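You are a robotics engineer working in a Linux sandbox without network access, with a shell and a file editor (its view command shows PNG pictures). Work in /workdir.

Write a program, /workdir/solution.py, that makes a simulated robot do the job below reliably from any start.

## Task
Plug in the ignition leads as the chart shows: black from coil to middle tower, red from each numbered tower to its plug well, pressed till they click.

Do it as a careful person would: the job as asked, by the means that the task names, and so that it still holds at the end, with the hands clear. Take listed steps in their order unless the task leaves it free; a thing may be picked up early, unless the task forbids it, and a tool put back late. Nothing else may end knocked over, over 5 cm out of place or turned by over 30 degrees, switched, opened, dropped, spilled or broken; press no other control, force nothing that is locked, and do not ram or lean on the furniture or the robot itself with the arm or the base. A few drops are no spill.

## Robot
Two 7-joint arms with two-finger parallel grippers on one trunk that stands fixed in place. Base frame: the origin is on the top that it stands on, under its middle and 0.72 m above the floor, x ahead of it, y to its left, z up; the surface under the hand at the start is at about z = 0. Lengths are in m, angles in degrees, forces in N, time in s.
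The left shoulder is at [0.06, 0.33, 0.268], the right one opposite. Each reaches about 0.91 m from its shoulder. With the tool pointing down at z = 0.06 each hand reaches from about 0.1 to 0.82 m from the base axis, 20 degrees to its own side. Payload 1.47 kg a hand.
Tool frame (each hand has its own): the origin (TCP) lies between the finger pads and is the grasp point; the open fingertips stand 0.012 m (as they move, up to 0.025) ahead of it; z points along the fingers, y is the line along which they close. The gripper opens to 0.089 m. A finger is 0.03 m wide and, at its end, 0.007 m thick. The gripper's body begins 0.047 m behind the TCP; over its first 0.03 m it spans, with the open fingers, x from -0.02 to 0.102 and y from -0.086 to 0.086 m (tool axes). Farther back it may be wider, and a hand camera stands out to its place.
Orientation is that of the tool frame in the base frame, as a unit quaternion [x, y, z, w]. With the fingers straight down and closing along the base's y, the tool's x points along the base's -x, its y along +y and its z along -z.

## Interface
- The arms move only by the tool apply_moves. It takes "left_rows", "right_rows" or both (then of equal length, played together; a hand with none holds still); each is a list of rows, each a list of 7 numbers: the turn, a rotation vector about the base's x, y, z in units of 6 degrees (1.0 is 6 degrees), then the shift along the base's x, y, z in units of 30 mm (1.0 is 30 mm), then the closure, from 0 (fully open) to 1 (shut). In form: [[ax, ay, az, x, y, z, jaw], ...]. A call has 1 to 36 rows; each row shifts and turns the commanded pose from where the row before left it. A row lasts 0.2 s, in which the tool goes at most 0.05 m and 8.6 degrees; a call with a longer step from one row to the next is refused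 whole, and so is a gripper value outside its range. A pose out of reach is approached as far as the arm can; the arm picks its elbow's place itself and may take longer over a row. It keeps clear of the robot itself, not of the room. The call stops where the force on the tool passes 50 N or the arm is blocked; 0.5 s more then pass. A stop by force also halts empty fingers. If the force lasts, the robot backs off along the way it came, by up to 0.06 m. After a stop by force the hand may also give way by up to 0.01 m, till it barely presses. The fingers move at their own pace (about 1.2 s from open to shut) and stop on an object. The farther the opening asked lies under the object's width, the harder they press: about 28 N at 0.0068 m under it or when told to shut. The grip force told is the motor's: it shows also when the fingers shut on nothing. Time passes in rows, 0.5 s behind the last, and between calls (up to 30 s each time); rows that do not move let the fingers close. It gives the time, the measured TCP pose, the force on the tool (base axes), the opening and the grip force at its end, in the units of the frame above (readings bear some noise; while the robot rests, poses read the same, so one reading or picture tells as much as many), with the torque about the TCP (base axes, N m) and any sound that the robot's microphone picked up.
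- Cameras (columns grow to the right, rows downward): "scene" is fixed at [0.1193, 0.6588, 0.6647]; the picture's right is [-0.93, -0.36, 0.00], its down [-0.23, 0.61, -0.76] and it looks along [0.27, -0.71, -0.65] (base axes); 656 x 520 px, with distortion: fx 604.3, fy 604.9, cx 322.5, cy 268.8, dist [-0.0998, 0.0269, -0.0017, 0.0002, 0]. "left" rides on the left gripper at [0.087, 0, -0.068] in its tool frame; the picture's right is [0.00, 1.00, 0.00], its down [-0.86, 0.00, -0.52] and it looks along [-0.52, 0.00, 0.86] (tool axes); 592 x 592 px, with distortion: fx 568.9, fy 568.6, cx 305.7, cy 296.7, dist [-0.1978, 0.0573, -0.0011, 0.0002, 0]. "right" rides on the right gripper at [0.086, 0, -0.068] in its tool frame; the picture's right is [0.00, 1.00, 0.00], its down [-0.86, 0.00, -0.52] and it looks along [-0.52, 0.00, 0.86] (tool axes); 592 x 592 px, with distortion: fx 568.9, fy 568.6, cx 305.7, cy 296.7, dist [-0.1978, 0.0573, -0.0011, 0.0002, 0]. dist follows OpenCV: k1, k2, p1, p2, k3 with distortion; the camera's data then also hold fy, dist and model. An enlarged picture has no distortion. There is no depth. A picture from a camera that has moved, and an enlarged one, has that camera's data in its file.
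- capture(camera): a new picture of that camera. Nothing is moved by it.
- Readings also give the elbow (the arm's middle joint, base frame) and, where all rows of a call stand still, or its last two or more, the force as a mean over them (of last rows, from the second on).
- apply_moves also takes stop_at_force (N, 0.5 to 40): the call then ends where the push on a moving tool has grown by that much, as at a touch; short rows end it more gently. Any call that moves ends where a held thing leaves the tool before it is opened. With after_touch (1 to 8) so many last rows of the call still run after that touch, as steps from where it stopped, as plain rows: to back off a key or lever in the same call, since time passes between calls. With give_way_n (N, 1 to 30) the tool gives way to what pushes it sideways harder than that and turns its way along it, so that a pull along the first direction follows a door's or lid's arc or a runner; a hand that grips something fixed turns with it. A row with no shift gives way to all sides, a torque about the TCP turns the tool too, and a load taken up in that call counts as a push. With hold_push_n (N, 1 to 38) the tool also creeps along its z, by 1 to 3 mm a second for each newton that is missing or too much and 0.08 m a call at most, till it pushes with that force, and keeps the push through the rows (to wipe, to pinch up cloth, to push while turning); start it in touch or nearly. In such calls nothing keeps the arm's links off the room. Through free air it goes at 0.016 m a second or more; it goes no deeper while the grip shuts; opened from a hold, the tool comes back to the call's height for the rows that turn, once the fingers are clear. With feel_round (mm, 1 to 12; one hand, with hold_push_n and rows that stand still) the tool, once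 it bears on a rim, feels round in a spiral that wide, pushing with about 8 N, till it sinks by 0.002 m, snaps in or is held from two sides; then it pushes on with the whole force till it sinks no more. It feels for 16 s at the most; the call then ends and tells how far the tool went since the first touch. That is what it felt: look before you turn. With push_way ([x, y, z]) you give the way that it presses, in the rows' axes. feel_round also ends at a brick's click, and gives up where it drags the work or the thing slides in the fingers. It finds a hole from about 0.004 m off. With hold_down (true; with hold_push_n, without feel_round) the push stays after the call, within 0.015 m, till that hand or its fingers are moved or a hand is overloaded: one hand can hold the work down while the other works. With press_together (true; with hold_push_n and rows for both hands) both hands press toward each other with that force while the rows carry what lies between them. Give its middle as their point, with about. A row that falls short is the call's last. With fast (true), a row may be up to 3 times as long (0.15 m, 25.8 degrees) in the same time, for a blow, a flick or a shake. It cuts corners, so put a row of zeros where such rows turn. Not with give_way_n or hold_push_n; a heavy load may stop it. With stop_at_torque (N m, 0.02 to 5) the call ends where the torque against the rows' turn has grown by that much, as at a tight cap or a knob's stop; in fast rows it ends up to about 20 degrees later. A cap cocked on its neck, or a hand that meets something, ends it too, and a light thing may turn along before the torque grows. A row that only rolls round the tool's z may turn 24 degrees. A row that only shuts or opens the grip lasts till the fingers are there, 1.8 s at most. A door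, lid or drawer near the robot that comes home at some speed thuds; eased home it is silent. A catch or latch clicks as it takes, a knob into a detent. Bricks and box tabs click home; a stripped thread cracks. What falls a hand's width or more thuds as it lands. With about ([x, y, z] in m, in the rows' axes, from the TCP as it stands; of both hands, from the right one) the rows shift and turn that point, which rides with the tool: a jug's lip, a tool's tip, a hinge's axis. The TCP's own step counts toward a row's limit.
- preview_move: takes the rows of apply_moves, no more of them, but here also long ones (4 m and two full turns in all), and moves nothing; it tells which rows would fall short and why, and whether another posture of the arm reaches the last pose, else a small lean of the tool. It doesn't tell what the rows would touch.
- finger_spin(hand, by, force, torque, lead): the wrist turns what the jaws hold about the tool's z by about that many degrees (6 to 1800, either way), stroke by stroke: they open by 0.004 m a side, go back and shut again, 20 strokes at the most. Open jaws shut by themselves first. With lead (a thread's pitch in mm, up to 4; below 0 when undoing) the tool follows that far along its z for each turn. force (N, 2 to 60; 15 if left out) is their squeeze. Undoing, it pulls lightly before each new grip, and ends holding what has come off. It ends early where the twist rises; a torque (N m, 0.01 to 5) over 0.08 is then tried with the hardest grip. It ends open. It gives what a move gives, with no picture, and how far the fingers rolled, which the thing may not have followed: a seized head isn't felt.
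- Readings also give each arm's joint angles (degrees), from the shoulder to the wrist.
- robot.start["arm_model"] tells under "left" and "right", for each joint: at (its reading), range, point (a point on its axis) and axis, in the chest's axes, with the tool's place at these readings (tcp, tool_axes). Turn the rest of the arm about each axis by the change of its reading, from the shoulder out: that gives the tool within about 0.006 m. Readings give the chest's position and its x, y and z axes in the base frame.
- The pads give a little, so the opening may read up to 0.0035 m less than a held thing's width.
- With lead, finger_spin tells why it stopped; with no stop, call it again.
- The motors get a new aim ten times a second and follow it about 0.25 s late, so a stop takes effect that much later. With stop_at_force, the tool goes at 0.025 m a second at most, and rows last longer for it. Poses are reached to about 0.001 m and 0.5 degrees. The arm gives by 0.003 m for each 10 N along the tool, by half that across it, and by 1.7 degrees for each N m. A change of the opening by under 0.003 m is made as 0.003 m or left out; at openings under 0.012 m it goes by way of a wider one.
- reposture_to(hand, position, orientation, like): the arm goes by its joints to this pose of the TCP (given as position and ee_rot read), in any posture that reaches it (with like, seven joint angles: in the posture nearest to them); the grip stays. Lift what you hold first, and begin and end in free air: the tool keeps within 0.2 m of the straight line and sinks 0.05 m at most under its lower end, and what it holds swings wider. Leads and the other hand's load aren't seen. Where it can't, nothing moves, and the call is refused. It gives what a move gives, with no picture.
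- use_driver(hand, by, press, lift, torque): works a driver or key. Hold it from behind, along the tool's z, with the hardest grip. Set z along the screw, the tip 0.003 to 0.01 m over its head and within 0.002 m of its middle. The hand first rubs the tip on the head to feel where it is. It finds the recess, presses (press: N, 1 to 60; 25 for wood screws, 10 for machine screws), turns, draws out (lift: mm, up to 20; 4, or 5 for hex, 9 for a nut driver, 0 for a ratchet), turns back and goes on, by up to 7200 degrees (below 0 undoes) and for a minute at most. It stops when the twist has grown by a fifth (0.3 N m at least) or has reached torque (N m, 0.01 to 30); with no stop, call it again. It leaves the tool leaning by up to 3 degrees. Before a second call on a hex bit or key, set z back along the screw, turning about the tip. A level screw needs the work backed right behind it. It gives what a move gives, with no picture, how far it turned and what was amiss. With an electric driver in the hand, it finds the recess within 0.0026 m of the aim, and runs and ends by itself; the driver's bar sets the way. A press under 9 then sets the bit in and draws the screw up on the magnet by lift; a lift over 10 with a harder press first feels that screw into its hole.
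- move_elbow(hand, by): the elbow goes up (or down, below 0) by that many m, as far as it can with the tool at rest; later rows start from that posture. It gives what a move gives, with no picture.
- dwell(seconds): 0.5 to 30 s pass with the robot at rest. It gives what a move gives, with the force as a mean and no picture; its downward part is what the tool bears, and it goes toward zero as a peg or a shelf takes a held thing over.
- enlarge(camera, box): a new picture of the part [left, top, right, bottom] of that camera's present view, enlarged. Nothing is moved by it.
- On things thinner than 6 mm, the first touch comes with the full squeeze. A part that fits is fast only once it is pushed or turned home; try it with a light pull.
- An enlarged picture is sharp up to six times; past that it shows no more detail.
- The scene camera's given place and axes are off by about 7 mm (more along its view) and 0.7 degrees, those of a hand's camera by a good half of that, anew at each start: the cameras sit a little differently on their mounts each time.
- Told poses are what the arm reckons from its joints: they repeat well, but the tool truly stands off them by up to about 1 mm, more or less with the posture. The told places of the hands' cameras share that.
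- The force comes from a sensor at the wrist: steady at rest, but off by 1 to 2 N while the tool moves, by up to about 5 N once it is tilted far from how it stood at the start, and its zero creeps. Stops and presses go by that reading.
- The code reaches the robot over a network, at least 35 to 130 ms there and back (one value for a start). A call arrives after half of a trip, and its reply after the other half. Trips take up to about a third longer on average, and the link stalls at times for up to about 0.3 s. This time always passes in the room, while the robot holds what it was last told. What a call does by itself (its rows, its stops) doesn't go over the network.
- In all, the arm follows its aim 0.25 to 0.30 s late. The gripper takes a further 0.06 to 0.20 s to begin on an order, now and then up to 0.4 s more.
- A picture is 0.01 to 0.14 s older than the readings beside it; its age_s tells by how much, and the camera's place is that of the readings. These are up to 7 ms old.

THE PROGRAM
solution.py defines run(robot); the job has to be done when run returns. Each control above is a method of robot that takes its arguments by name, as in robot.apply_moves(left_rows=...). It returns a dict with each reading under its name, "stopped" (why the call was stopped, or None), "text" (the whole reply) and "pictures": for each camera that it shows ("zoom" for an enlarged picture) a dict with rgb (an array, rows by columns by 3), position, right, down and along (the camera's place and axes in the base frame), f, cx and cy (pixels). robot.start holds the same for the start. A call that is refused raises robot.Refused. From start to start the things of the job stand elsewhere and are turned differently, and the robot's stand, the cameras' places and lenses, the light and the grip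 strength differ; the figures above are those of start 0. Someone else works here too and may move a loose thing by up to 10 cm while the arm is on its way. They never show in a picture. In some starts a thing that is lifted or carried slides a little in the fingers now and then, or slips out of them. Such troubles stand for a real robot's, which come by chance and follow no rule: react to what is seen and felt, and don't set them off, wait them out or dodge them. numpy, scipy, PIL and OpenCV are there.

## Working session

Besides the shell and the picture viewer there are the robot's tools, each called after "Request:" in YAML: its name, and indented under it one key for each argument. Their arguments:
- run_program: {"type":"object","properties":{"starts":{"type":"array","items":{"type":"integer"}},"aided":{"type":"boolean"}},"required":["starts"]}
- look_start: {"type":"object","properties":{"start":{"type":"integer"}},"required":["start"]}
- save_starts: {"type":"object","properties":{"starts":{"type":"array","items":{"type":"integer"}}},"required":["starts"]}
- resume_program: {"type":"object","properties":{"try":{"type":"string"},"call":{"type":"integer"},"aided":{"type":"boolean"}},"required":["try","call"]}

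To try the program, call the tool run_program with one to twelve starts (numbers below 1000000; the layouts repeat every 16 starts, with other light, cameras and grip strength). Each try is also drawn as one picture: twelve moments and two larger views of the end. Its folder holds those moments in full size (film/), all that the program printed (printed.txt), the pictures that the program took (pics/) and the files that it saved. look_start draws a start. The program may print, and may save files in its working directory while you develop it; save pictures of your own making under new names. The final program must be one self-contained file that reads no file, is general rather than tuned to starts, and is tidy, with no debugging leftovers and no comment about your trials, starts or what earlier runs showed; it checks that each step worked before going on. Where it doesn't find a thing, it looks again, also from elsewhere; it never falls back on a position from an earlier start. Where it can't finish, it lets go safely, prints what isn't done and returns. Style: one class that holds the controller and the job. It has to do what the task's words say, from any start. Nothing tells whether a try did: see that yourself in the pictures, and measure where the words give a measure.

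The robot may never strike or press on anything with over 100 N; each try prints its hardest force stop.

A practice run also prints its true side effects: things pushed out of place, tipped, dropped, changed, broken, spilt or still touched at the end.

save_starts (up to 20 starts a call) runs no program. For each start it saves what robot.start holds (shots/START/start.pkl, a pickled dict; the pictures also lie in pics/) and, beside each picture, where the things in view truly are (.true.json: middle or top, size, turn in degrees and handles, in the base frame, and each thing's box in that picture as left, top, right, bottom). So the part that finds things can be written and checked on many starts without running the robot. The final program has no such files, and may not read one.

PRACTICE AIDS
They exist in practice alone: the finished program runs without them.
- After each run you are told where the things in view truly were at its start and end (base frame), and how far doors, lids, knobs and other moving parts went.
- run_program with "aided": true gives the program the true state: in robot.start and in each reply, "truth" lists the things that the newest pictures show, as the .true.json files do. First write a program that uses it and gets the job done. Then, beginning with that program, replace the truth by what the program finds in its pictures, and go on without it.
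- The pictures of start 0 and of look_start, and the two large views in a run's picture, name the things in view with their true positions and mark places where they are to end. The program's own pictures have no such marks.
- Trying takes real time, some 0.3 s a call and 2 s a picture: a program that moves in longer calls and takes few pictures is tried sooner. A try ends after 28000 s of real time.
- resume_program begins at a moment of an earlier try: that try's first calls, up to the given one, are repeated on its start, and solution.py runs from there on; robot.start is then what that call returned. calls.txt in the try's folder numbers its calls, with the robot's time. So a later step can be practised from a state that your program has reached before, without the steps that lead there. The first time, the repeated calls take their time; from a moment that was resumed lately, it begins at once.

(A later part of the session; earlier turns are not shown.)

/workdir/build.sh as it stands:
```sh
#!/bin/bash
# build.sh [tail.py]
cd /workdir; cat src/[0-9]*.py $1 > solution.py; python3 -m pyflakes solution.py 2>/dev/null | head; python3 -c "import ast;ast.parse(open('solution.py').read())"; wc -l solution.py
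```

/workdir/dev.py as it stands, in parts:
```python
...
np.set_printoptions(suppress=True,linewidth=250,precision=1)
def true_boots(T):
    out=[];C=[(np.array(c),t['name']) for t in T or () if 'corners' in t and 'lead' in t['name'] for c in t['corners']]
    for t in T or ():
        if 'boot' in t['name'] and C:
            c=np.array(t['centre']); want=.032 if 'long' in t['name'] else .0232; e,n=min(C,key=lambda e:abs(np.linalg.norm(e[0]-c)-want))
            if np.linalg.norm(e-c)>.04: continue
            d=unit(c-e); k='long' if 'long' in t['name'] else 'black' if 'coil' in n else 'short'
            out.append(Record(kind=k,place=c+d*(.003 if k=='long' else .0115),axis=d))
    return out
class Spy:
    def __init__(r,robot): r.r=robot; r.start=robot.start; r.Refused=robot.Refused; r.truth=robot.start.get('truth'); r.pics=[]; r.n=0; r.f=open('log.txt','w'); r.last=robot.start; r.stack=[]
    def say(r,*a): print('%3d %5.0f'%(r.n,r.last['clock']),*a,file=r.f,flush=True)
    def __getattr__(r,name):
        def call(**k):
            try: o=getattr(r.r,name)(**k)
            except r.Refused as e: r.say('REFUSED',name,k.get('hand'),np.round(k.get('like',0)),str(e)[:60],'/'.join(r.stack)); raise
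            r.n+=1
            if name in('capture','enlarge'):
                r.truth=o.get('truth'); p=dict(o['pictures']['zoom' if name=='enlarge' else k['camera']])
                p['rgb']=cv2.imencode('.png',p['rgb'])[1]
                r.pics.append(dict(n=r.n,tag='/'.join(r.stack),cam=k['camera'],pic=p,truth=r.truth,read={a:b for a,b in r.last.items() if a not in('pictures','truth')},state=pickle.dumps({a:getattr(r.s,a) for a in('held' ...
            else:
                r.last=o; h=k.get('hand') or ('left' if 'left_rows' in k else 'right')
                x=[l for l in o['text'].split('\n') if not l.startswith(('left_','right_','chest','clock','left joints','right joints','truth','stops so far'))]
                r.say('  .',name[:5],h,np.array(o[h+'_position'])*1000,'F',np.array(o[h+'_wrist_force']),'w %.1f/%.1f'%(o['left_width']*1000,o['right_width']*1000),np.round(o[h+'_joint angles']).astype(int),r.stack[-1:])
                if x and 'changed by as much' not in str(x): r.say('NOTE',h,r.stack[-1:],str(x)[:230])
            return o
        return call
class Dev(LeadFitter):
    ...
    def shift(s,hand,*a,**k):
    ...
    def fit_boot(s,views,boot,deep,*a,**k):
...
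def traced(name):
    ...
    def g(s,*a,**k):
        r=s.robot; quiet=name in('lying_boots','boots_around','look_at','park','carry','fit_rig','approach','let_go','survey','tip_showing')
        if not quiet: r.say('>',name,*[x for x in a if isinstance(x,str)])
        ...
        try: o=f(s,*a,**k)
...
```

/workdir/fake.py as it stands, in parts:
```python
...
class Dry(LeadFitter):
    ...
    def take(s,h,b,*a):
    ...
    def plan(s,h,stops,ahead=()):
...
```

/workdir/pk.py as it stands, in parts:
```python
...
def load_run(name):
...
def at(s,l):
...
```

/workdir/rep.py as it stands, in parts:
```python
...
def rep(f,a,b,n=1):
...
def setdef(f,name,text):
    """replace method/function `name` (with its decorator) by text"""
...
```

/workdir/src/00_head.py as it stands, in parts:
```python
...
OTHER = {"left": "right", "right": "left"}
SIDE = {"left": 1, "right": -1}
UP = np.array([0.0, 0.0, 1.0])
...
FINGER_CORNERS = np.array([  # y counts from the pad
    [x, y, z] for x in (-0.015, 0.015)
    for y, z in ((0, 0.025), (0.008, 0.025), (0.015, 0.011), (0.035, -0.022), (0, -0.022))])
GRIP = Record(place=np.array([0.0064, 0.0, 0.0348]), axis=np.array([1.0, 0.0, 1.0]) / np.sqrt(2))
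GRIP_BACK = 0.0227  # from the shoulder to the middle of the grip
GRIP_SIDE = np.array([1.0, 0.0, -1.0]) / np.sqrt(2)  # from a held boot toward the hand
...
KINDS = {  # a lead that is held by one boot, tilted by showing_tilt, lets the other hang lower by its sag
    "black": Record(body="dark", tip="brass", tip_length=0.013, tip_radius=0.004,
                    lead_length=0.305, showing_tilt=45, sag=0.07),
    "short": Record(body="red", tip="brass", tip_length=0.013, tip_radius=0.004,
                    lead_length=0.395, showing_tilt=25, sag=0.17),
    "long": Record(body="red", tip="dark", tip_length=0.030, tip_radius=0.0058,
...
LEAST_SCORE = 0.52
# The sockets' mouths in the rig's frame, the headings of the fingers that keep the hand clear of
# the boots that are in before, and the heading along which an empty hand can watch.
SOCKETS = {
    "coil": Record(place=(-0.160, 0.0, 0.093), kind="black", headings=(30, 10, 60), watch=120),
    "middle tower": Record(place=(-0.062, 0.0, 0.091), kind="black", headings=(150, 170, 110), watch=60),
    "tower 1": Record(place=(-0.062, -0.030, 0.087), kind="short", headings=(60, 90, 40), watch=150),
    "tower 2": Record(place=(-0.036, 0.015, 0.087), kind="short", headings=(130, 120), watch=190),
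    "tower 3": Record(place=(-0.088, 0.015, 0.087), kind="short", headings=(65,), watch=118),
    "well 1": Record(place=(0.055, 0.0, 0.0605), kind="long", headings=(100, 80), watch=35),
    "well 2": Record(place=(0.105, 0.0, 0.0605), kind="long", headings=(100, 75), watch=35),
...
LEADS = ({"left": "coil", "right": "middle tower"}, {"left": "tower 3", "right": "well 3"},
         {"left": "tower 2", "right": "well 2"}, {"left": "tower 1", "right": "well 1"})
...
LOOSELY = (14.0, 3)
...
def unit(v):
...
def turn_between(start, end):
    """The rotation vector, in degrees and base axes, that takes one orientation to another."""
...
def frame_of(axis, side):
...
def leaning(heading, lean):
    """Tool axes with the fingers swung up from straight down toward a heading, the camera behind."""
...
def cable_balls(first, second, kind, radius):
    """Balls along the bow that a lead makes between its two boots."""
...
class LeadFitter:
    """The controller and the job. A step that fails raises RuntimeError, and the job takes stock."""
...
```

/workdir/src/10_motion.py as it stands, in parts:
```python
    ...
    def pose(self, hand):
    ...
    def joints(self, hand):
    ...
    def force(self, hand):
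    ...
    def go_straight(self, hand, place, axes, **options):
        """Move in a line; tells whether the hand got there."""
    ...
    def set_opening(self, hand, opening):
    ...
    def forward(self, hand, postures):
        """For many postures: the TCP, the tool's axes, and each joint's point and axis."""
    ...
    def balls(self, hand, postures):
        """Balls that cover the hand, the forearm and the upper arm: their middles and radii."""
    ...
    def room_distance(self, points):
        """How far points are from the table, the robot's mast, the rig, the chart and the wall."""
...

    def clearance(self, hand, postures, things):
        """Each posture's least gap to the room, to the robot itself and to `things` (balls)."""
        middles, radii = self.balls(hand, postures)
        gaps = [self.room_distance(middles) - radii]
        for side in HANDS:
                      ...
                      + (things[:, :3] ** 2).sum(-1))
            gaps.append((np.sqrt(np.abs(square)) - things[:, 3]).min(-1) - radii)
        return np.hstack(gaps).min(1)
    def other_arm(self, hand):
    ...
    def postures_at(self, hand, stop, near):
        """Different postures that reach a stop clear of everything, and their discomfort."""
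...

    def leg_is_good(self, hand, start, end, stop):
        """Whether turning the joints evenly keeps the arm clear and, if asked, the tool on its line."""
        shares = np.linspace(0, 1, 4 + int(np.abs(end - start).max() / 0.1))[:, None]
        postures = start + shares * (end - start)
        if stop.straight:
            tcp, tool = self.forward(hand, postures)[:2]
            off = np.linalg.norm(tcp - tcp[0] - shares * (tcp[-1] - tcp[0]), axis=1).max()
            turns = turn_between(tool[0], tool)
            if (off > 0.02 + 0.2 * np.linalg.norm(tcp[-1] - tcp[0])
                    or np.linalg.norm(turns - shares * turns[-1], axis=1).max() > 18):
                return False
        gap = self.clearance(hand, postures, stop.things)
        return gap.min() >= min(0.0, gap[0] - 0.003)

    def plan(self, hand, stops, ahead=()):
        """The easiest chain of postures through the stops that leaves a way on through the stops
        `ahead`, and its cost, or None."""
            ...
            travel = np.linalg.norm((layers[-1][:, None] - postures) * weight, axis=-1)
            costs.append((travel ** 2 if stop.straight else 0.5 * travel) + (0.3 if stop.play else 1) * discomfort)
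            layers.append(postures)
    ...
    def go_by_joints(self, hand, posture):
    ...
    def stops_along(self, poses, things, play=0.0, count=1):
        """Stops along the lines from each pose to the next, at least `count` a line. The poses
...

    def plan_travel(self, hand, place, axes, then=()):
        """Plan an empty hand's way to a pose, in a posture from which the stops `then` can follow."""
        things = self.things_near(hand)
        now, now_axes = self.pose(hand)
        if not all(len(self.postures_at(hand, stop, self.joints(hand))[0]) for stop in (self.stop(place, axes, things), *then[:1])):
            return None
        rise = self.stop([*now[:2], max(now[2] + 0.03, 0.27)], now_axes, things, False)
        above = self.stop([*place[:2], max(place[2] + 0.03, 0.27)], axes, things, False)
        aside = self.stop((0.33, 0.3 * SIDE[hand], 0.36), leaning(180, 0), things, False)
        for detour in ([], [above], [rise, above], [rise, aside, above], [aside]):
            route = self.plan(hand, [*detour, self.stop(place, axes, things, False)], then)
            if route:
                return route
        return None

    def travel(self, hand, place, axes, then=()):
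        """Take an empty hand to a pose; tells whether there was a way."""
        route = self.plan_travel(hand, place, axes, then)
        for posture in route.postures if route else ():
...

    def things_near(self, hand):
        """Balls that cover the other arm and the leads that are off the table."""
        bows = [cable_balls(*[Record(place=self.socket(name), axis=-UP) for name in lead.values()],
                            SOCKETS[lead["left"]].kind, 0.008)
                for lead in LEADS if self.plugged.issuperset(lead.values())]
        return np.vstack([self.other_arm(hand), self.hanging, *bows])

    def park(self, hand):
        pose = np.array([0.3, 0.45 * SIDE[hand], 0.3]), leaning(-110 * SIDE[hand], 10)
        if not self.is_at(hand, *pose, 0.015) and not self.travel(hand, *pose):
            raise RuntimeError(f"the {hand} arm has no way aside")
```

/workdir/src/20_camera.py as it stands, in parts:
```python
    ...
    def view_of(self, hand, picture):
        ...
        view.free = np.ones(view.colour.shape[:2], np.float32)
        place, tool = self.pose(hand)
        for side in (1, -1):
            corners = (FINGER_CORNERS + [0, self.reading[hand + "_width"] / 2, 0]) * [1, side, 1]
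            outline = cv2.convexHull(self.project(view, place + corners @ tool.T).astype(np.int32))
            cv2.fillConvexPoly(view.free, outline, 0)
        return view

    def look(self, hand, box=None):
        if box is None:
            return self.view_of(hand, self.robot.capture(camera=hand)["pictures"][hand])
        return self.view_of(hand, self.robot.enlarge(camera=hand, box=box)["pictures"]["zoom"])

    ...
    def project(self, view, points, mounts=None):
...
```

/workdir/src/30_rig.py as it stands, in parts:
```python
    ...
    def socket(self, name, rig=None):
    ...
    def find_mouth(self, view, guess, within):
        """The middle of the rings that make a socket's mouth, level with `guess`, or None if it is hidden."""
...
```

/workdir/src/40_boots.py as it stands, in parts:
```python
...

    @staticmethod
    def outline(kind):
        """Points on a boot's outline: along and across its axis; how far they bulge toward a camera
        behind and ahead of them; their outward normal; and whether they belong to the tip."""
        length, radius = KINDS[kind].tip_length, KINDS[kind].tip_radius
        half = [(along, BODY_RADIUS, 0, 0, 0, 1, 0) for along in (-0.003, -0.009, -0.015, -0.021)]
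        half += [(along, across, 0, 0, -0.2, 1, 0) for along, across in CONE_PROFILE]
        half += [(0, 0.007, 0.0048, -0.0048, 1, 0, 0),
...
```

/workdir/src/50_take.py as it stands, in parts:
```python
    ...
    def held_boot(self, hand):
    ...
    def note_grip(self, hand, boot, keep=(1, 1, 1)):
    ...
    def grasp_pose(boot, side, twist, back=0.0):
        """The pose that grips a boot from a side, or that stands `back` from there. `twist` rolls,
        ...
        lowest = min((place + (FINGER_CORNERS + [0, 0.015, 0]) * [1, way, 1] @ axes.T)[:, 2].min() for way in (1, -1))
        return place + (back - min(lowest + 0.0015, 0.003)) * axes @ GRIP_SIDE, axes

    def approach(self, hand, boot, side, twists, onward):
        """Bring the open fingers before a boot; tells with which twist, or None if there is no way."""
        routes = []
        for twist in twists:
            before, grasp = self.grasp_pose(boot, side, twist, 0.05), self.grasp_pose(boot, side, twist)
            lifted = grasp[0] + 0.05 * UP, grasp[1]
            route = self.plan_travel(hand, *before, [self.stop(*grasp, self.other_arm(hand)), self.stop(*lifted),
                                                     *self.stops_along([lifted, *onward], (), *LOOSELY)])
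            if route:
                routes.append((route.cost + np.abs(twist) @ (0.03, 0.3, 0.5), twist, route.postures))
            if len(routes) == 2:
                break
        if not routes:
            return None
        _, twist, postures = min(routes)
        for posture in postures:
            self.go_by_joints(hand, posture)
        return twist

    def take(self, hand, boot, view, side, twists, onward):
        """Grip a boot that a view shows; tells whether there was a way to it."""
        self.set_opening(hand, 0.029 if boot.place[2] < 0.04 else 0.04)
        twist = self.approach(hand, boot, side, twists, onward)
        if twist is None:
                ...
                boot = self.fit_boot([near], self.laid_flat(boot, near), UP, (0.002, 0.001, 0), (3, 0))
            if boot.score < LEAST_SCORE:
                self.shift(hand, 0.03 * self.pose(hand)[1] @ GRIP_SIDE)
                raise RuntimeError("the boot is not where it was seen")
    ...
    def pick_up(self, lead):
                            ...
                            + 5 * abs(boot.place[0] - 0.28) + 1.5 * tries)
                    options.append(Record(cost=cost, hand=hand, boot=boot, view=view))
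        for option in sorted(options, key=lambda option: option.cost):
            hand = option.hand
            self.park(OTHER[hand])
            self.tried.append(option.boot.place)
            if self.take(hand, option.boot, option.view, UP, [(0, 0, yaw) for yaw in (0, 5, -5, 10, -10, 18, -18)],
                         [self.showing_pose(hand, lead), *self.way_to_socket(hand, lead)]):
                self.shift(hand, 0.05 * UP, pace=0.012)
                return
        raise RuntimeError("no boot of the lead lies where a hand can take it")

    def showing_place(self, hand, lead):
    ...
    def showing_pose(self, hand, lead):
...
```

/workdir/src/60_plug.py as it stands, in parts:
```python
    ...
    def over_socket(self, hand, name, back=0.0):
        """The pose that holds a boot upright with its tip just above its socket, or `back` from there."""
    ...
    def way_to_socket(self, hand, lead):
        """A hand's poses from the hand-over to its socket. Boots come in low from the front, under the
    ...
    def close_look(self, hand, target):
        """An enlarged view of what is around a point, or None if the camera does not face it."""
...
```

```bash
cd /workdir && cat > pf.py <<'EOF'
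import sys,re,glob
for name in sys.argv[1:]:
  for d in sorted(glob.glob('runs/'+name)):
    cur=None
    for l in open(d+'/log.txt'):
        if '> press_home' in l: cur=[]; nm=l.split('press_home')[1].strip()
        m=re.search(r'\. apply \w+ \[(.*?)\] F \[(.*?)\]',l)
        if m and cur is not None: cur.append((float(m[1].split()[2]),[float(x) for x in m[2].split()]))
        if 'snap' in l and cur: cur[-1]+=('*',)
        if '< press_home' in l:
            z=min(c[0] for c in cur); k=max(range(len(cur)),key=lambda i:(cur[i][1][2]>15)*i)
            print(d[5:],nm,' '.join('%.0f:%.0f%s'%(c[0]-z,c[1][2],c[2] if len(c)>2 else '') for c in cur[:k+1])); cur=None
EOF
python3 pf.py 012_start2; python3 pf.py 012_start0 | head -3
```

```text
012_start2 right middle tower 12:0 11:5 10:8 7:6 6:12 6:18 5:19 5:24 0:17* 0:23
012_start2 left coil 10:7 9:7 7:8 6:11 5:17 5:20 4:22 0:17* 0:24
012_start2 right well 3 28:5 21:0 19:7 14:6 12:13 11:19 10:24 6:18 4:17 2:17 0:20*
012_start2 left tower 3 10:6 8:11 6:12 5:16 5:19 4:23 4:29 3:33 1:33 0:38* 0:27 0:16
012_start2 right well 2 31:1 22:1 22:10 19:14 13:14 11:18 7:15 5:15 2:14 0:14* 0:21
012_start2 left tower 2 16:6 1:1 1:5 1:11 1:14 0:19 0:24 0:27 0:30 0:34 0:27 0:19
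012_start2 right well 1 30:1 20:1 19:14 16:14 12:16 10:20 7:19 5:18 2:18 0:20*
012_start2 left tower 1 10:5 9:8 7:7 6:11 5:16 5:22 4:26 0:21*
012_start0 right middle tower 11:2 9:5 7:5 6:9 6:11 5:14 4:18 0:12* 0:17 0:21
012_start0 left coil 10:4 9:7 6:7 6:10 5:13 4:17 1:13* 0:20
012_start0 right well 3 26:-1 21:-1 19:7 14:5 12:14 11:20 10:26 6:18 3:17 0:17* 0:23
```

```bash
cd /workdir && cat > e9.py <<'EOF'


def run(robot):
    np.set_printoptions(suppress=True,precision=2)
    s=LeadFitter(robot); h='right'; s.jaw={'left':1.,'right':1.}; R0=s.pose(h)[1]
    def say(t): print(t,(s.pose(h)[0]*1000).round(1),s.force(h),np.array(s.reading[h+'_wrist_torque']),turn_between(R0,s.pose(h)[1]).round(1),s.reading.get('heard'))
    def truth():
        o=robot.capture(camera='right'); print([(t['centre'],t.get('tilt')) for t in o['truth'] if 'long' in t['name'] or 'rig' in t['name']])
    say('start'); truth(); robot.enlarge(camera='left',box=[200,150,590,540])
    for k in range(3): s.shift(h,[-.001,-.0007,-.004],pace=.001); say('press')
    s.shift(h,[.003,.002,.012],pace=.001); say('relax')
    s.set_opening(h,.024); say('open'); truth(); s.set_opening(h,0); say('shut')
    for k in range(3): s.shift(h,[-.001,-.0007,-.004],pace=.001); say('press')
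    s.shift(h,[.003,.002,.012],pace=.001); say('relax'); truth()
    for k in range(8): s.shift(h,[.0004,.0003,.002],pace=.001); say('pull')
    truth()
EOF
./build.sh e9.py
```

```text
1049 solution.py
```

Request:
resume_program:
  try: "011_start0"
  call: 171
  aided: true

```text
start 0: the program ran to its end; ended at 332 s after 23 calls; force stops 0; side effects: ig plug3 lead a is still touched; ig plug3 lead b is still touched; picture: runs/013_start0/film.png
truly, at the start (base frame, m): coil lead middle [0.167, -0.025, 0.005]; short lead boot middle [0.175, 0.115, 0.009], turned 25.0 degrees; short lead boot middle [0.16, -0.164, 0.009], turned 175.0 degrees; spark plug lead middle [0.226, -0.054, 0.005]; short lead boot middle [0.24, 0.13, 0.009], turned 168.0 degrees; long lead boot middle [0.203, -0.246, 0.009], turned -14.0 degrees; spark plug lead middle [0.262, 0.067, 0.005]; short lead boot middle [0.265, 0.252, 0.009], turned 4.0 degrees; long lead boot middle [0.256, -0.126, 0.009], turned 179.0 degrees; spark plug lead middle [0.302, -0.007, 0.005]; short lead boot middle [0.31, 0.177, 0.009], turned -1.0 degrees; long lead boot middle [0.294, -0.2, 0.009], turned 180.0 degrees; ignition rig middle [0.42, 0.06, 0.046], turned -100.0 degrees; ignition chart middle [0.61, 0.009, 0.133], turned -95.0 degrees
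truly, at the end (base frame, m): coil lead middle [0.442, 0.166, 0.178]; short lead boot middle [0.447, 0.218, 0.104], turned -98.0 degrees; short lead boot middle [0.431, 0.121, 0.102], turned -113.0 degrees; spark plug lead middle [0.228, -0.054, 0.005]; short lead boot middle [0.249, 0.129, 0.009], turned -6.0 degrees; long lead boot middle [0.203, -0.246, 0.009], turned 173.0 degrees; spark plug lead middle [0.262, 0.067, 0.005]; short lead boot middle [0.265, 0.252, 0.009], turned 0.0 degrees; long lead boot middle [0.256, -0.126, 0.009], turned 179.0 degrees; spark plug lead middle [0.354, -0.015, 0.206]; short lead boot middle [0.313, 0.081, 0.146], turned -106.0 degrees; long lead boot middle [0.394, -0.092, 0.084], turned -155.0 degrees; ignition rig middle [0.42, 0.06, 0.046], turned -100.0 degrees; ignition chart middle [0.61, 0.009, 0.133], turned -95.0 degrees; fuse box lid middle [0.264, -0.512, 0.03], turned -95.0 degrees
start [ 375.  -103.7   87.2] [  5.6   6.7 -14.8] [0.05 0.05 0.08] [0. 0. 0.] None
[([0.203, -0.246, 0.009], 90), ([0.256, -0.126, 0.009], 90), ([0.394, -0.093, 0.065], 1), ([0.42, 0.06, 0.046], 0)]
press [ 374.9 -103.8   87.1] [ 5.5  4.9 -3.4] [0.07 0.   0.11] [ 0.3 -0.3 -0.2] None
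press [ 374.8 -103.8   86.9] [4.8 3.3 7.4] [ 0.15 -0.23  0.06] [ 0.6 -0.9 -0.2] None
press [ 374.6 -103.9   86.9] [ 4.3  2.4 15.1] [ 0.22 -0.41  0.06] [ 0.9 -1.4 -0.3] None
relax [ 374.8 -103.6   87.4] [  7.7   4.4 -15. ] [ 0.03 -0.04  0.08] [-0.  -0.  -0.1] None
open [ 374.8 -103.5   87.4] [-0.6 -0.4 -0.7] [ 0.07 -0.14  0.  ] [-0.1 -0.1 -0.2] None
[([0.203, -0.246, 0.009], 90), ([0.256, -0.126, 0.009], 90), ([0.394, -0.093, 0.065], 1), ([0.42, 0.06, 0.046], 0)]
shut [ 374.8 -103.5   87.4] [-0.5 -0.6 -0.4] [ 0.06 -0.08  0.01] [-0.1  0.  -0.3] None
press [ 374.7 -103.6   87.3] [ 6.2  3.9 -0.4] [-0.01 -0.03  0.02] [ 0.2 -0.5 -0.1] None
press [ 374.6 -103.6   87. ] [5.5 2.1 7.8] [ 0.07 -0.25  0.05] [ 0.4 -1.1 -0.2] None
press [ 374.6 -103.8   86.6] [ 4.4  1.  18.4] [ 0.15 -0.45  0.  ] [ 0.8 -1.6 -0.4] None
relax [ 374.9 -103.7   87.1] [ 6.9  3.6 -8. ] [ 0.09 -0.03  0.07] [-0.  -0.3 -0. ] None
[([0.203, -0.246, 0.009], 90), ([0.256, -0.126, 0.009], 90), ([0.393, -0.093, 0.065], 1), ([0.42, 0.06, 0.046], 0)]
pull [ 374.7 -103.6   87.3] [  6.6   2.7 -12.8] [0.01 0.08 0.05] [-0.2 -0.1 -0.1] None
pull [ 374.7 -103.6   87.6] [  8.2   3.4 -18.4] [-0.04  0.15  0.03] [-0.4  0.2 -0.1] None
pull [ 374.3 -103.6   88.6] [  7.2   4.  -21.7] [-0.1   0.24  0.04] [-0.6  0.5 -0.1] None
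pull [ 374.1 -103.4   90.8] [  5.1   3.2 -24.4] [-0.13  0.31  0.06] [-0.6  0.6 -0.1] None
pull [ 374.1 -103.5   92.5] [  5.1   3.1 -24.7] [-0.14  0.35  0.06] [-0.6  0.6 -0.1] None
pull [ 374.2 -103.6   96.1] [ -4.6  -0.1 -10.4] [-0.01  0.25  0.08] [-0.4  0.7 -0. ] None
pull [ 374.5 -103.5  102.4] [-3.1 -1.4 -7. ] [-0.02  0.12  0.07] [-0.3  0.1 -0.3] None
pull [ 375.3 -103.   106.4] [-3.  -2.3 -1.7] [0.   0.02 0.06] [-0.2 -0.3 -0.3] None
[([0.203, -0.246, 0.009], 90), ([0.256, -0.126, 0.009], 90), ([0.394, -0.092, 0.084], 1), ([0.42, 0.06, 0.046], 0)]
```

```bash
cd /workdir
cat > /tmp/e.py <<'EOF'
import sys; sys.path.insert(0,'/workdir')
from rep import *
# grip a little farther back
rep('00','''GRIP = Record(place=np.array([0.0064, 0.0, 0.0348])''','''GRIP = Record(place=np.array([0.007, 0.0, 0.0354])''')
rep('00','GRIP_BACK = 0.0227','GRIP_BACK = 0.0235')
rep('50','min(lowest + 0.0015, 0.003)','min(lowest, 0.003)')
rep('00','headings=(30, 10, 60), watch=120','headings=(30, 10, 60), watch=(120, 100, 135)')
rep('00','headings=(150, 170, 110), watch=60','headings=(150, 170, 110), watch=(60, 75, 45)')
rep('00','headings=(60, 90, 40), watch=150','headings=(60, 90, 40), watch=(150, 135, 160)')
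rep('00','headings=(130, 120), watch=190','headings=(130, 120), watch=(198, 190, 184)')
rep('00','headings=(65,), watch=118','headings=(65,), watch=(192, 185, 115)')
rep('00','watch=35','watch=(35, 20, 50)',3)
rep('00','and the heading along which','and the headings along which')
rep('10','''    def clearance(self, hand, postures, things):
        """Each posture's least gap to the room, to the robot itself and to `things` (balls)."""
        middles, radii = self.balls(hand, postures)
        gaps = [self.room_distance(middles) - radii]''','''    def clearance(self, hand, postures, things, margin=0.0):
        """Each posture's least gap to the robot itself and, beyond a margin, to the room and to
        `things` (balls)."""
        middles, radii = self.balls(hand, postures)
        gaps = [self.room_distance(middles) - radii - margin]''')
rep('10','things[:, 3]).min(-1) - radii)','things[:, 3]).min(-1) - radii - margin)')
setdef('10','stop','''
    @staticmethod
    def stop(place, axes, things=(), margin=None, play=0.0):
        """A pose on a route, and what to keep off on the way there. With a `margin` the way may be any
        that keeps so far off; without, it is a line. The tool may stand about `play` degrees otherwise."""
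        return Record(place=np.asarray(place, float), axes=axes, things=things, margin=margin, play=play)
''')
setdef('10','leg_is_good','''
    def leg_is_good(self, hand, start, end, stop):
        """Whether turning the joints evenly keeps the arm clear and, if asked, the tool on its line."""
        shares = np.linspace(0, 1, 4 + int(np.abs(end - start).max() / 0.08))[:, None]
        postures = start + shares * (end - start)
        tcp, tool = self.forward(hand, postures)[:2]
        if stop.margin is None:
            off = np.linalg.norm(tcp - tcp[0] - shares * (tcp[-1] - tcp[0]), axis=1).max()
            turns = turn_between(tool[0], tool)
            if (off > 0.02 + 0.2 * np.linalg.norm(tcp[-1] - tcp[0])
                    or np.linalg.norm(turns - shares * turns[-1], axis=1).max() > 18):
                return False
        from_ends = np.linalg.norm(tcp - tcp[[0, -1], None], axis=-1, keepdims=True).min(0)
        gap = self.clearance(hand, postures, stop.things, np.minimum(0.25 * from_ends, stop.margin or 0))
        return gap.min() >= min(0.0, gap[0] - 0.003)
''')
rep('10','''            costs.append((travel ** 2 if stop.straight else 0.5 * travel) + (0.3 if stop.play else 1) * discomfort)''',
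'''            effort = travel ** 2 if stop.margin is None else 0.5 * travel
            costs.append(effort + (0.3 if stop.play else 1) * discomfort)''')
setdef('10','plan_travel','''
    def plan_travel(self, hand, place, axes, then=()):
        """Plan an empty hand's way to a pose, in a posture from which the stops `then` can follow."""
        things = self.things_near(hand)
        if not self.plan(hand, [self.stop(place, axes, things, margin=-1)], then):
            return None
        now, now_axes = self.pose(hand)
        back = now - 0.08 * now_axes[:, 2], now_axes
        rise = [*back[0][:2], max(now[2] + 0.05, 0.3)], now_axes
        above = [*(place - 0.08 * axes[:, 2])[:2], max(place[2] + 0.05, 0.3)], axes
        aside = (0.33, 0.3 * SIDE[hand], 0.38), leaning(180, 0)
        for margin in (0.04, 0.01):
            for detour in ([], [back], [above], [rise, above], [rise, aside, above], [aside]):
                route = self.plan(hand, [self.stop(*pose, things, margin) for pose in (*detour, (place, axes))], then)
                if route:
                    return route
        return None
''')
setdef('10','things_near','''
    def things_near(self, hand):
        """Balls that cover the other arm and the leads that are off the table."""
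        things = [self.other_arm(hand), self.hanging]
        for lead in LEADS:
            ends = [Record(place=self.socket(name), axis=-UP) for name in lead.values() if name in self.plugged]
            if len(ends) == 1 and self.held[OTHER[hand]]:
                ends.append(self.held_boot(OTHER[hand]))
            if len(ends) == 2:
                things.append(cable_balls(*ends, SOCKETS[lead[hand]].kind, 0.01))
        return np.vstack(things)
''')
setdef('50','approach','''
    def approach(self, hand, boot, side, twists, onward):
        """Bring the open fingers before a boot, if it can be in a posture from which the `onward` poses
        can follow; tells with which twist, or None if there is no way."""
        routes = []
        for twist in twists:
            before, grasp = self.grasp_pose(boot, side, twist, 0.05), self.grasp_pose(boot, side, twist)
            lifted = grasp[0] + 0.05 * UP, grasp[1]
            stops = [self.stop(*grasp, self.other_arm(hand)), self.stop(*lifted)]
            for count in sorted({len(onward), 1, 0}, reverse=True):
                route = self.plan_travel(hand, *before, stops + self.stops_along([lifted, *onward[:count]], (), *LOOSELY))
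                if route:
                    routes.append((route.cost + 0.03 * np.linalg.norm(twist) - 4 * count, twist, route.postures))
                    break
            if len(routes) == 2:
                break
        if not routes:
            return None
        _, twist, postures = min(routes)
        for posture in postures:
            self.go_by_joints(hand, posture)
        return twist
''')
rep('50','''        for option in sorted(options, key=lambda option: option.cost):
            hand = option.hand
            self.park(OTHER[hand])
            self.tried.append(option.boot.place)
            if self.take(hand, option.boot, option.view, UP, [(0, 0, yaw) for yaw in (0, 5, -5, 10, -10, 18, -18)],
                         [self.showing_pose(hand, lead), *self.way_to_socket(hand, lead)]):
''','''        for option in sorted(options, key=lambda option: option.cost):
            hand = option.hand
            grasp = self.stop(*self.grasp_pose(option.boot, UP, option.twist))
            if not len(self.postures_at(hand, grasp, self.joints(hand))[0]):
                continue
            self.park(OTHER[hand])
            self.tried.append(option.boot.place)
            if self.take(hand, option.boot, option.view, UP, [option.twist],
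                         [self.showing_pose(hand, lead), *self.way_to_socket(hand, lead)]):
''')
rep('50','''                    options.append(Record(cost=cost, hand=hand, boot=boot, view=view))''',
'''                    options += [Record(cost=cost + 0.4 * abs(yaw), hand=hand, boot=boot, view=view, twist=(0, 0, yaw))
                                for yaw in (0, 4, -4, 10, -10, 18, -18)]''')
rep('50','''            if boot.score < LEAST_SCORE:
                self.shift(hand, 0.03''','''            elif boot.score < LEAST_SCORE:
                boot = self.fit_boot([near], boot, near.place - boot.place, (0.003, 0.003, 0.004), (5, 5))
            if boot.score < LEAST_SCORE:
                self.shift(hand, 0.03''')
# finger masks
rep('20','''        place, tool = self.pose(hand)
        for side in (1, -1):
            corners = (FINGER_CORNERS + [0, self.reading[hand + "_width"] / 2, 0]) * [1, side, 1]
            outline = cv2.convexHull(self.project(view, place + corners @ tool.T).astype(np.int32))
            cv2.fillConvexPoly(view.free, outline, 0)
        return view
''','''        for side in (1, -1):
            self.mask_finger(view, hand, side)
        return view

    def mask_finger(self, view, hand, side):
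        place, axes = self.pose(hand)
        corners = (FINGER_CORNERS + [0, self.reading[hand + "_width"] / 2, 0]) * [1, side, 1]
        outline = cv2.convexHull(self.project(view, place + corners @ axes.T).astype(np.int32))
        cv2.fillConvexPoly(view.free, outline, 0)
''')
setdef('60','aim','''
    def see_held(self, hand, own, side):
        """The held boot, by the hand's own view and, for its depth in the fingers, a view from the side."""
        boot = self.held_boot(hand)
        deep = own.place - boot.place
        boot = self.fit_boot([own], boot, deep, (0.004, 0.0015, 0), (4, 0))
        if side:
            place, axes = self.pose(hand)
            self.mask_finger(side, hand, np.sign((side.place - place) @ axes[:, 1]))
            seen = self.fit_boot([side], boot, deep, (0.001, 0, 0.005), (0, 6))
            if seen.score > 0.33:
                return self.fit_boot([own, side], seen, deep, (0.001, 0.0005, 0.001), (1, 1))
        return boot

    def aim(self, hand, name):
        """Set the boot's tip over its socket's mouth, as both cameras see them."""
        mouth = self.socket(name)
        views = [self.close_look(side, mouth + 0.025 * UP) for side in (hand, OTHER[hand])]
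        self.note_grip(hand, self.see_held(hand, *views))
        sideways, offsets = [0.1 * np.eye(3)], [0, 0, 0]
        for view in filter(None, views):
            found = self.find_mouth(view, mouth, 0.006)
            if found is not None:
                sideways.append(unit(np.cross(UP, found - view.place)))
                offsets.append(sideways[-1] @ (found - mouth))
        self.rig.place = self.rig.place + np.linalg.lstsq(np.vstack(sideways), offsets, rcond=None)[0]
        self.last_aim = len(views), np.array(offsets[3:]) * 1000
        self.go_straight(hand, *self.over_socket(hand, name), pace=0.004)
''')
EOF
python3 /tmp/e.py && cat > t_aim.py <<'EOF'
from pk import *
import re
src=open('dev.py').read(); exec(src[src.index('def true_boots'):src.index('class Spy')])
np.set_printoptions(precision=1)
for name in sys.argv[1:]:
    s,L=load_run(name); A=[l for l in L if l['tag'].endswith('aim')]; i=0
    while i<len(A):
        l=A[i]; own=at(s,l); h=l['cam']; side=None; i+=1
        if i<len(A) and A[i]['n']==l['n']+1: side=at(s,A[i]); i+=1
        b0=s.held_boot(h); nm=min(SOCKETS,key=lambda n:np.linalg.norm((s.socket(n)-b0.place)[:2]))
        B=true_boots(l['truth']); t=min(B,key=lambda t:np.linalg.norm(t.place-b0.place)) if B else b0; F=frame_of(b0.axis,own.place-b0.place)
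        sc=[]; f=s.fit_boot
        def fb(*a): b=f(*a); sc.append('%.2f'%b.score); return b
        s.fit_boot=fb; b=s.see_held(h,own,side); del s.fit_boot; Lt=KINDS[b.kind].tip_length
        ms=[]
        for v in (own,side):
            s.last_score=0; m=v and s.find_mouth(v,s.socket(nm),.006); ms.append('%.2f'%s.last_score+(' %4.1f'%(1000*unit(np.cross(UP,m-v.place))@(m-s.socket(nm))) if m is not None else ' none'))
        print(l['n'],nm,sc,'tip err',(b.place+Lt*b.axis-t.place-Lt*t.axis)@F*1000,np.degrees((b.axis-t.axis)@F)[1:],ms)
EOF
python3 t_aim.py 012_start2 012_start0 011_start0
```

```text
59 middle tower ['0.64', '0.63', '0.62'] tip err [-0.   0.5 -0.8] [ 0.5 -0.2] ['2.03  0.4', '2.48 -0.3']
84 coil ['0.65', '0.67', '0.65'] tip err [-1.1  0.7  1.1] [0.9 2.1] ['2.65 -0.1', '2.64 -0.1']
164 well 3 ['0.65', '0.62', '0.62'] tip err [-0.2 -0.   0.3] [-0.2  0. ] ['2.01  0.3', '2.24 -0.2']
191 tower 3 ['0.65', '0.44', '0.43'] tip err [-0.9 -0.5  2.2] [-0.9  3.4] ['1.57  0.4', '0.36 none']
266 well 2 ['0.68', '0.49', '0.49'] tip err [-39.9 -53.2  13.6] [-5.9  3.5] ['1.92 -0.6', '2.31  0.4']
295 tower 2 ['0.64', '0.40', '0.35'] tip err [-0.8  0.  -0.2] [0.2 0.7] ['2.09  1.1', '2.87  0.1']
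358 well 1 ['0.65', '0.51', '0.51'] tip err [-0.7  0.6 -1.6] [ 0.6 -1.8] ['1.96 -0.6', '2.48 -0.1']
386 tower 1 ['0.64', '0.65', '0.65'] tip err [-1.1  0.1 -0.2] [-0.3  1.1] ['2.25 -0.0', '2.40 -0.3']
62 middle tower ['0.62', '0.63', '0.62'] tip err [-0.8  0.9  1. ] [2.  0.9] ['1.68  0.5', '2.21 -0.1']
89 coil ['0.66', '0.55', '0.57'] tip err [-0.8  0.6 -0.7] [0.7 0.4] ['2.13  0.3', '2.52 -0.3']
147 well 3 ['0.66', '0.64', '0.64'] tip err [0.1 1.1 1.6] [1.3 0.8] ['2.04  0.0', '2.51 -0.2']
177 tower 3 ['0.58', '0.35', '0.37'] tip err [-0.5 -1.3 -1.2] [ -6.7 -12.5] ['0.54 -0.6', '0.30 none']
233 well 2 ['0.62', '0.51', '0.49'] tip err [ 0.   0.  -0.8] [ 0.1 -0.5] ['0.14 none', '0.69  1.2']
255 well 2 ['0.63', '0.52', '0.48'] tip err [ 0.6  0.4 -1.2] [ 0.  -2.2] ['0.71 none', '0.28 none']
280 well 2 ['0.66', '0.53', '0.52'] tip err [-0.5  0.5  0. ] [0.3 0.5] ['0.72  0.5', '0.15 none']
303 well 2 ['0.65', '0.52', '0.54'] tip err [-0.7  0.3 -0.6] [0.4 0. ] ['0.69  0.0', '0.12 none']
329 well 2 ['0.66', '0.51', '0.53'] tip err [-0.7  0.1 -0.1] [0. 0.] ['0.75  0.4', '0.14 none']
352 well 2 ['0.66', '0.50', '0.51'] tip err [ 0.3  0.  -1.1] [ 0.1 -0.8] ['0.69 -0.1', '0.14 none']
375 well 2 ['0.67', '0.50', '0.50'] tip err [0.1 0.2 0.6] [-0.2  0.7] ['0.63 -0.2', '0.14 none']
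397 well 2 ['0.67', '0.51', '0.50'] tip err [ 0.4 -0.1  0.5] [0.4 0.4] ['0.72  0.1', '0.13 none']
62 middle tower ['0.66', '0.66', '0.64'] tip err [-0.6 -0.1  1.5] [-0.1  0.5] ['1.77  0.0', '2.18 -0.2']
87 coil ['0.65', '0.54', '0.56'] tip err [-1.2  1.2  0. ] [0.4 1.3] ['2.19  0.1', '2.56  0.6']
155 well 3 ['0.63', '0.61', '0.61'] tip err [-0.5  0.8  0.7] [ 0.3 -1.1] ['1.96 -0.2', '2.51  0.2']
175 well 3 ['0.66', '0.62', '0.63'] tip err [-1.1  1.   0.4] [ 1.1 -0.6] ['0.24 none', '0.27 -5.6']
192 well 3 ['0.62', '0.63', '0.63'] tip err [-1.   0.7  0.6] [ 0.3 -0. ] ['0.30  1.5', '0.56 none']
209 well 3 ['0.61', '0.62', '0.62'] tip err [-0.3  0.7  1. ] [0.6 0.4] ['0.10 none', '0.64 none']
```

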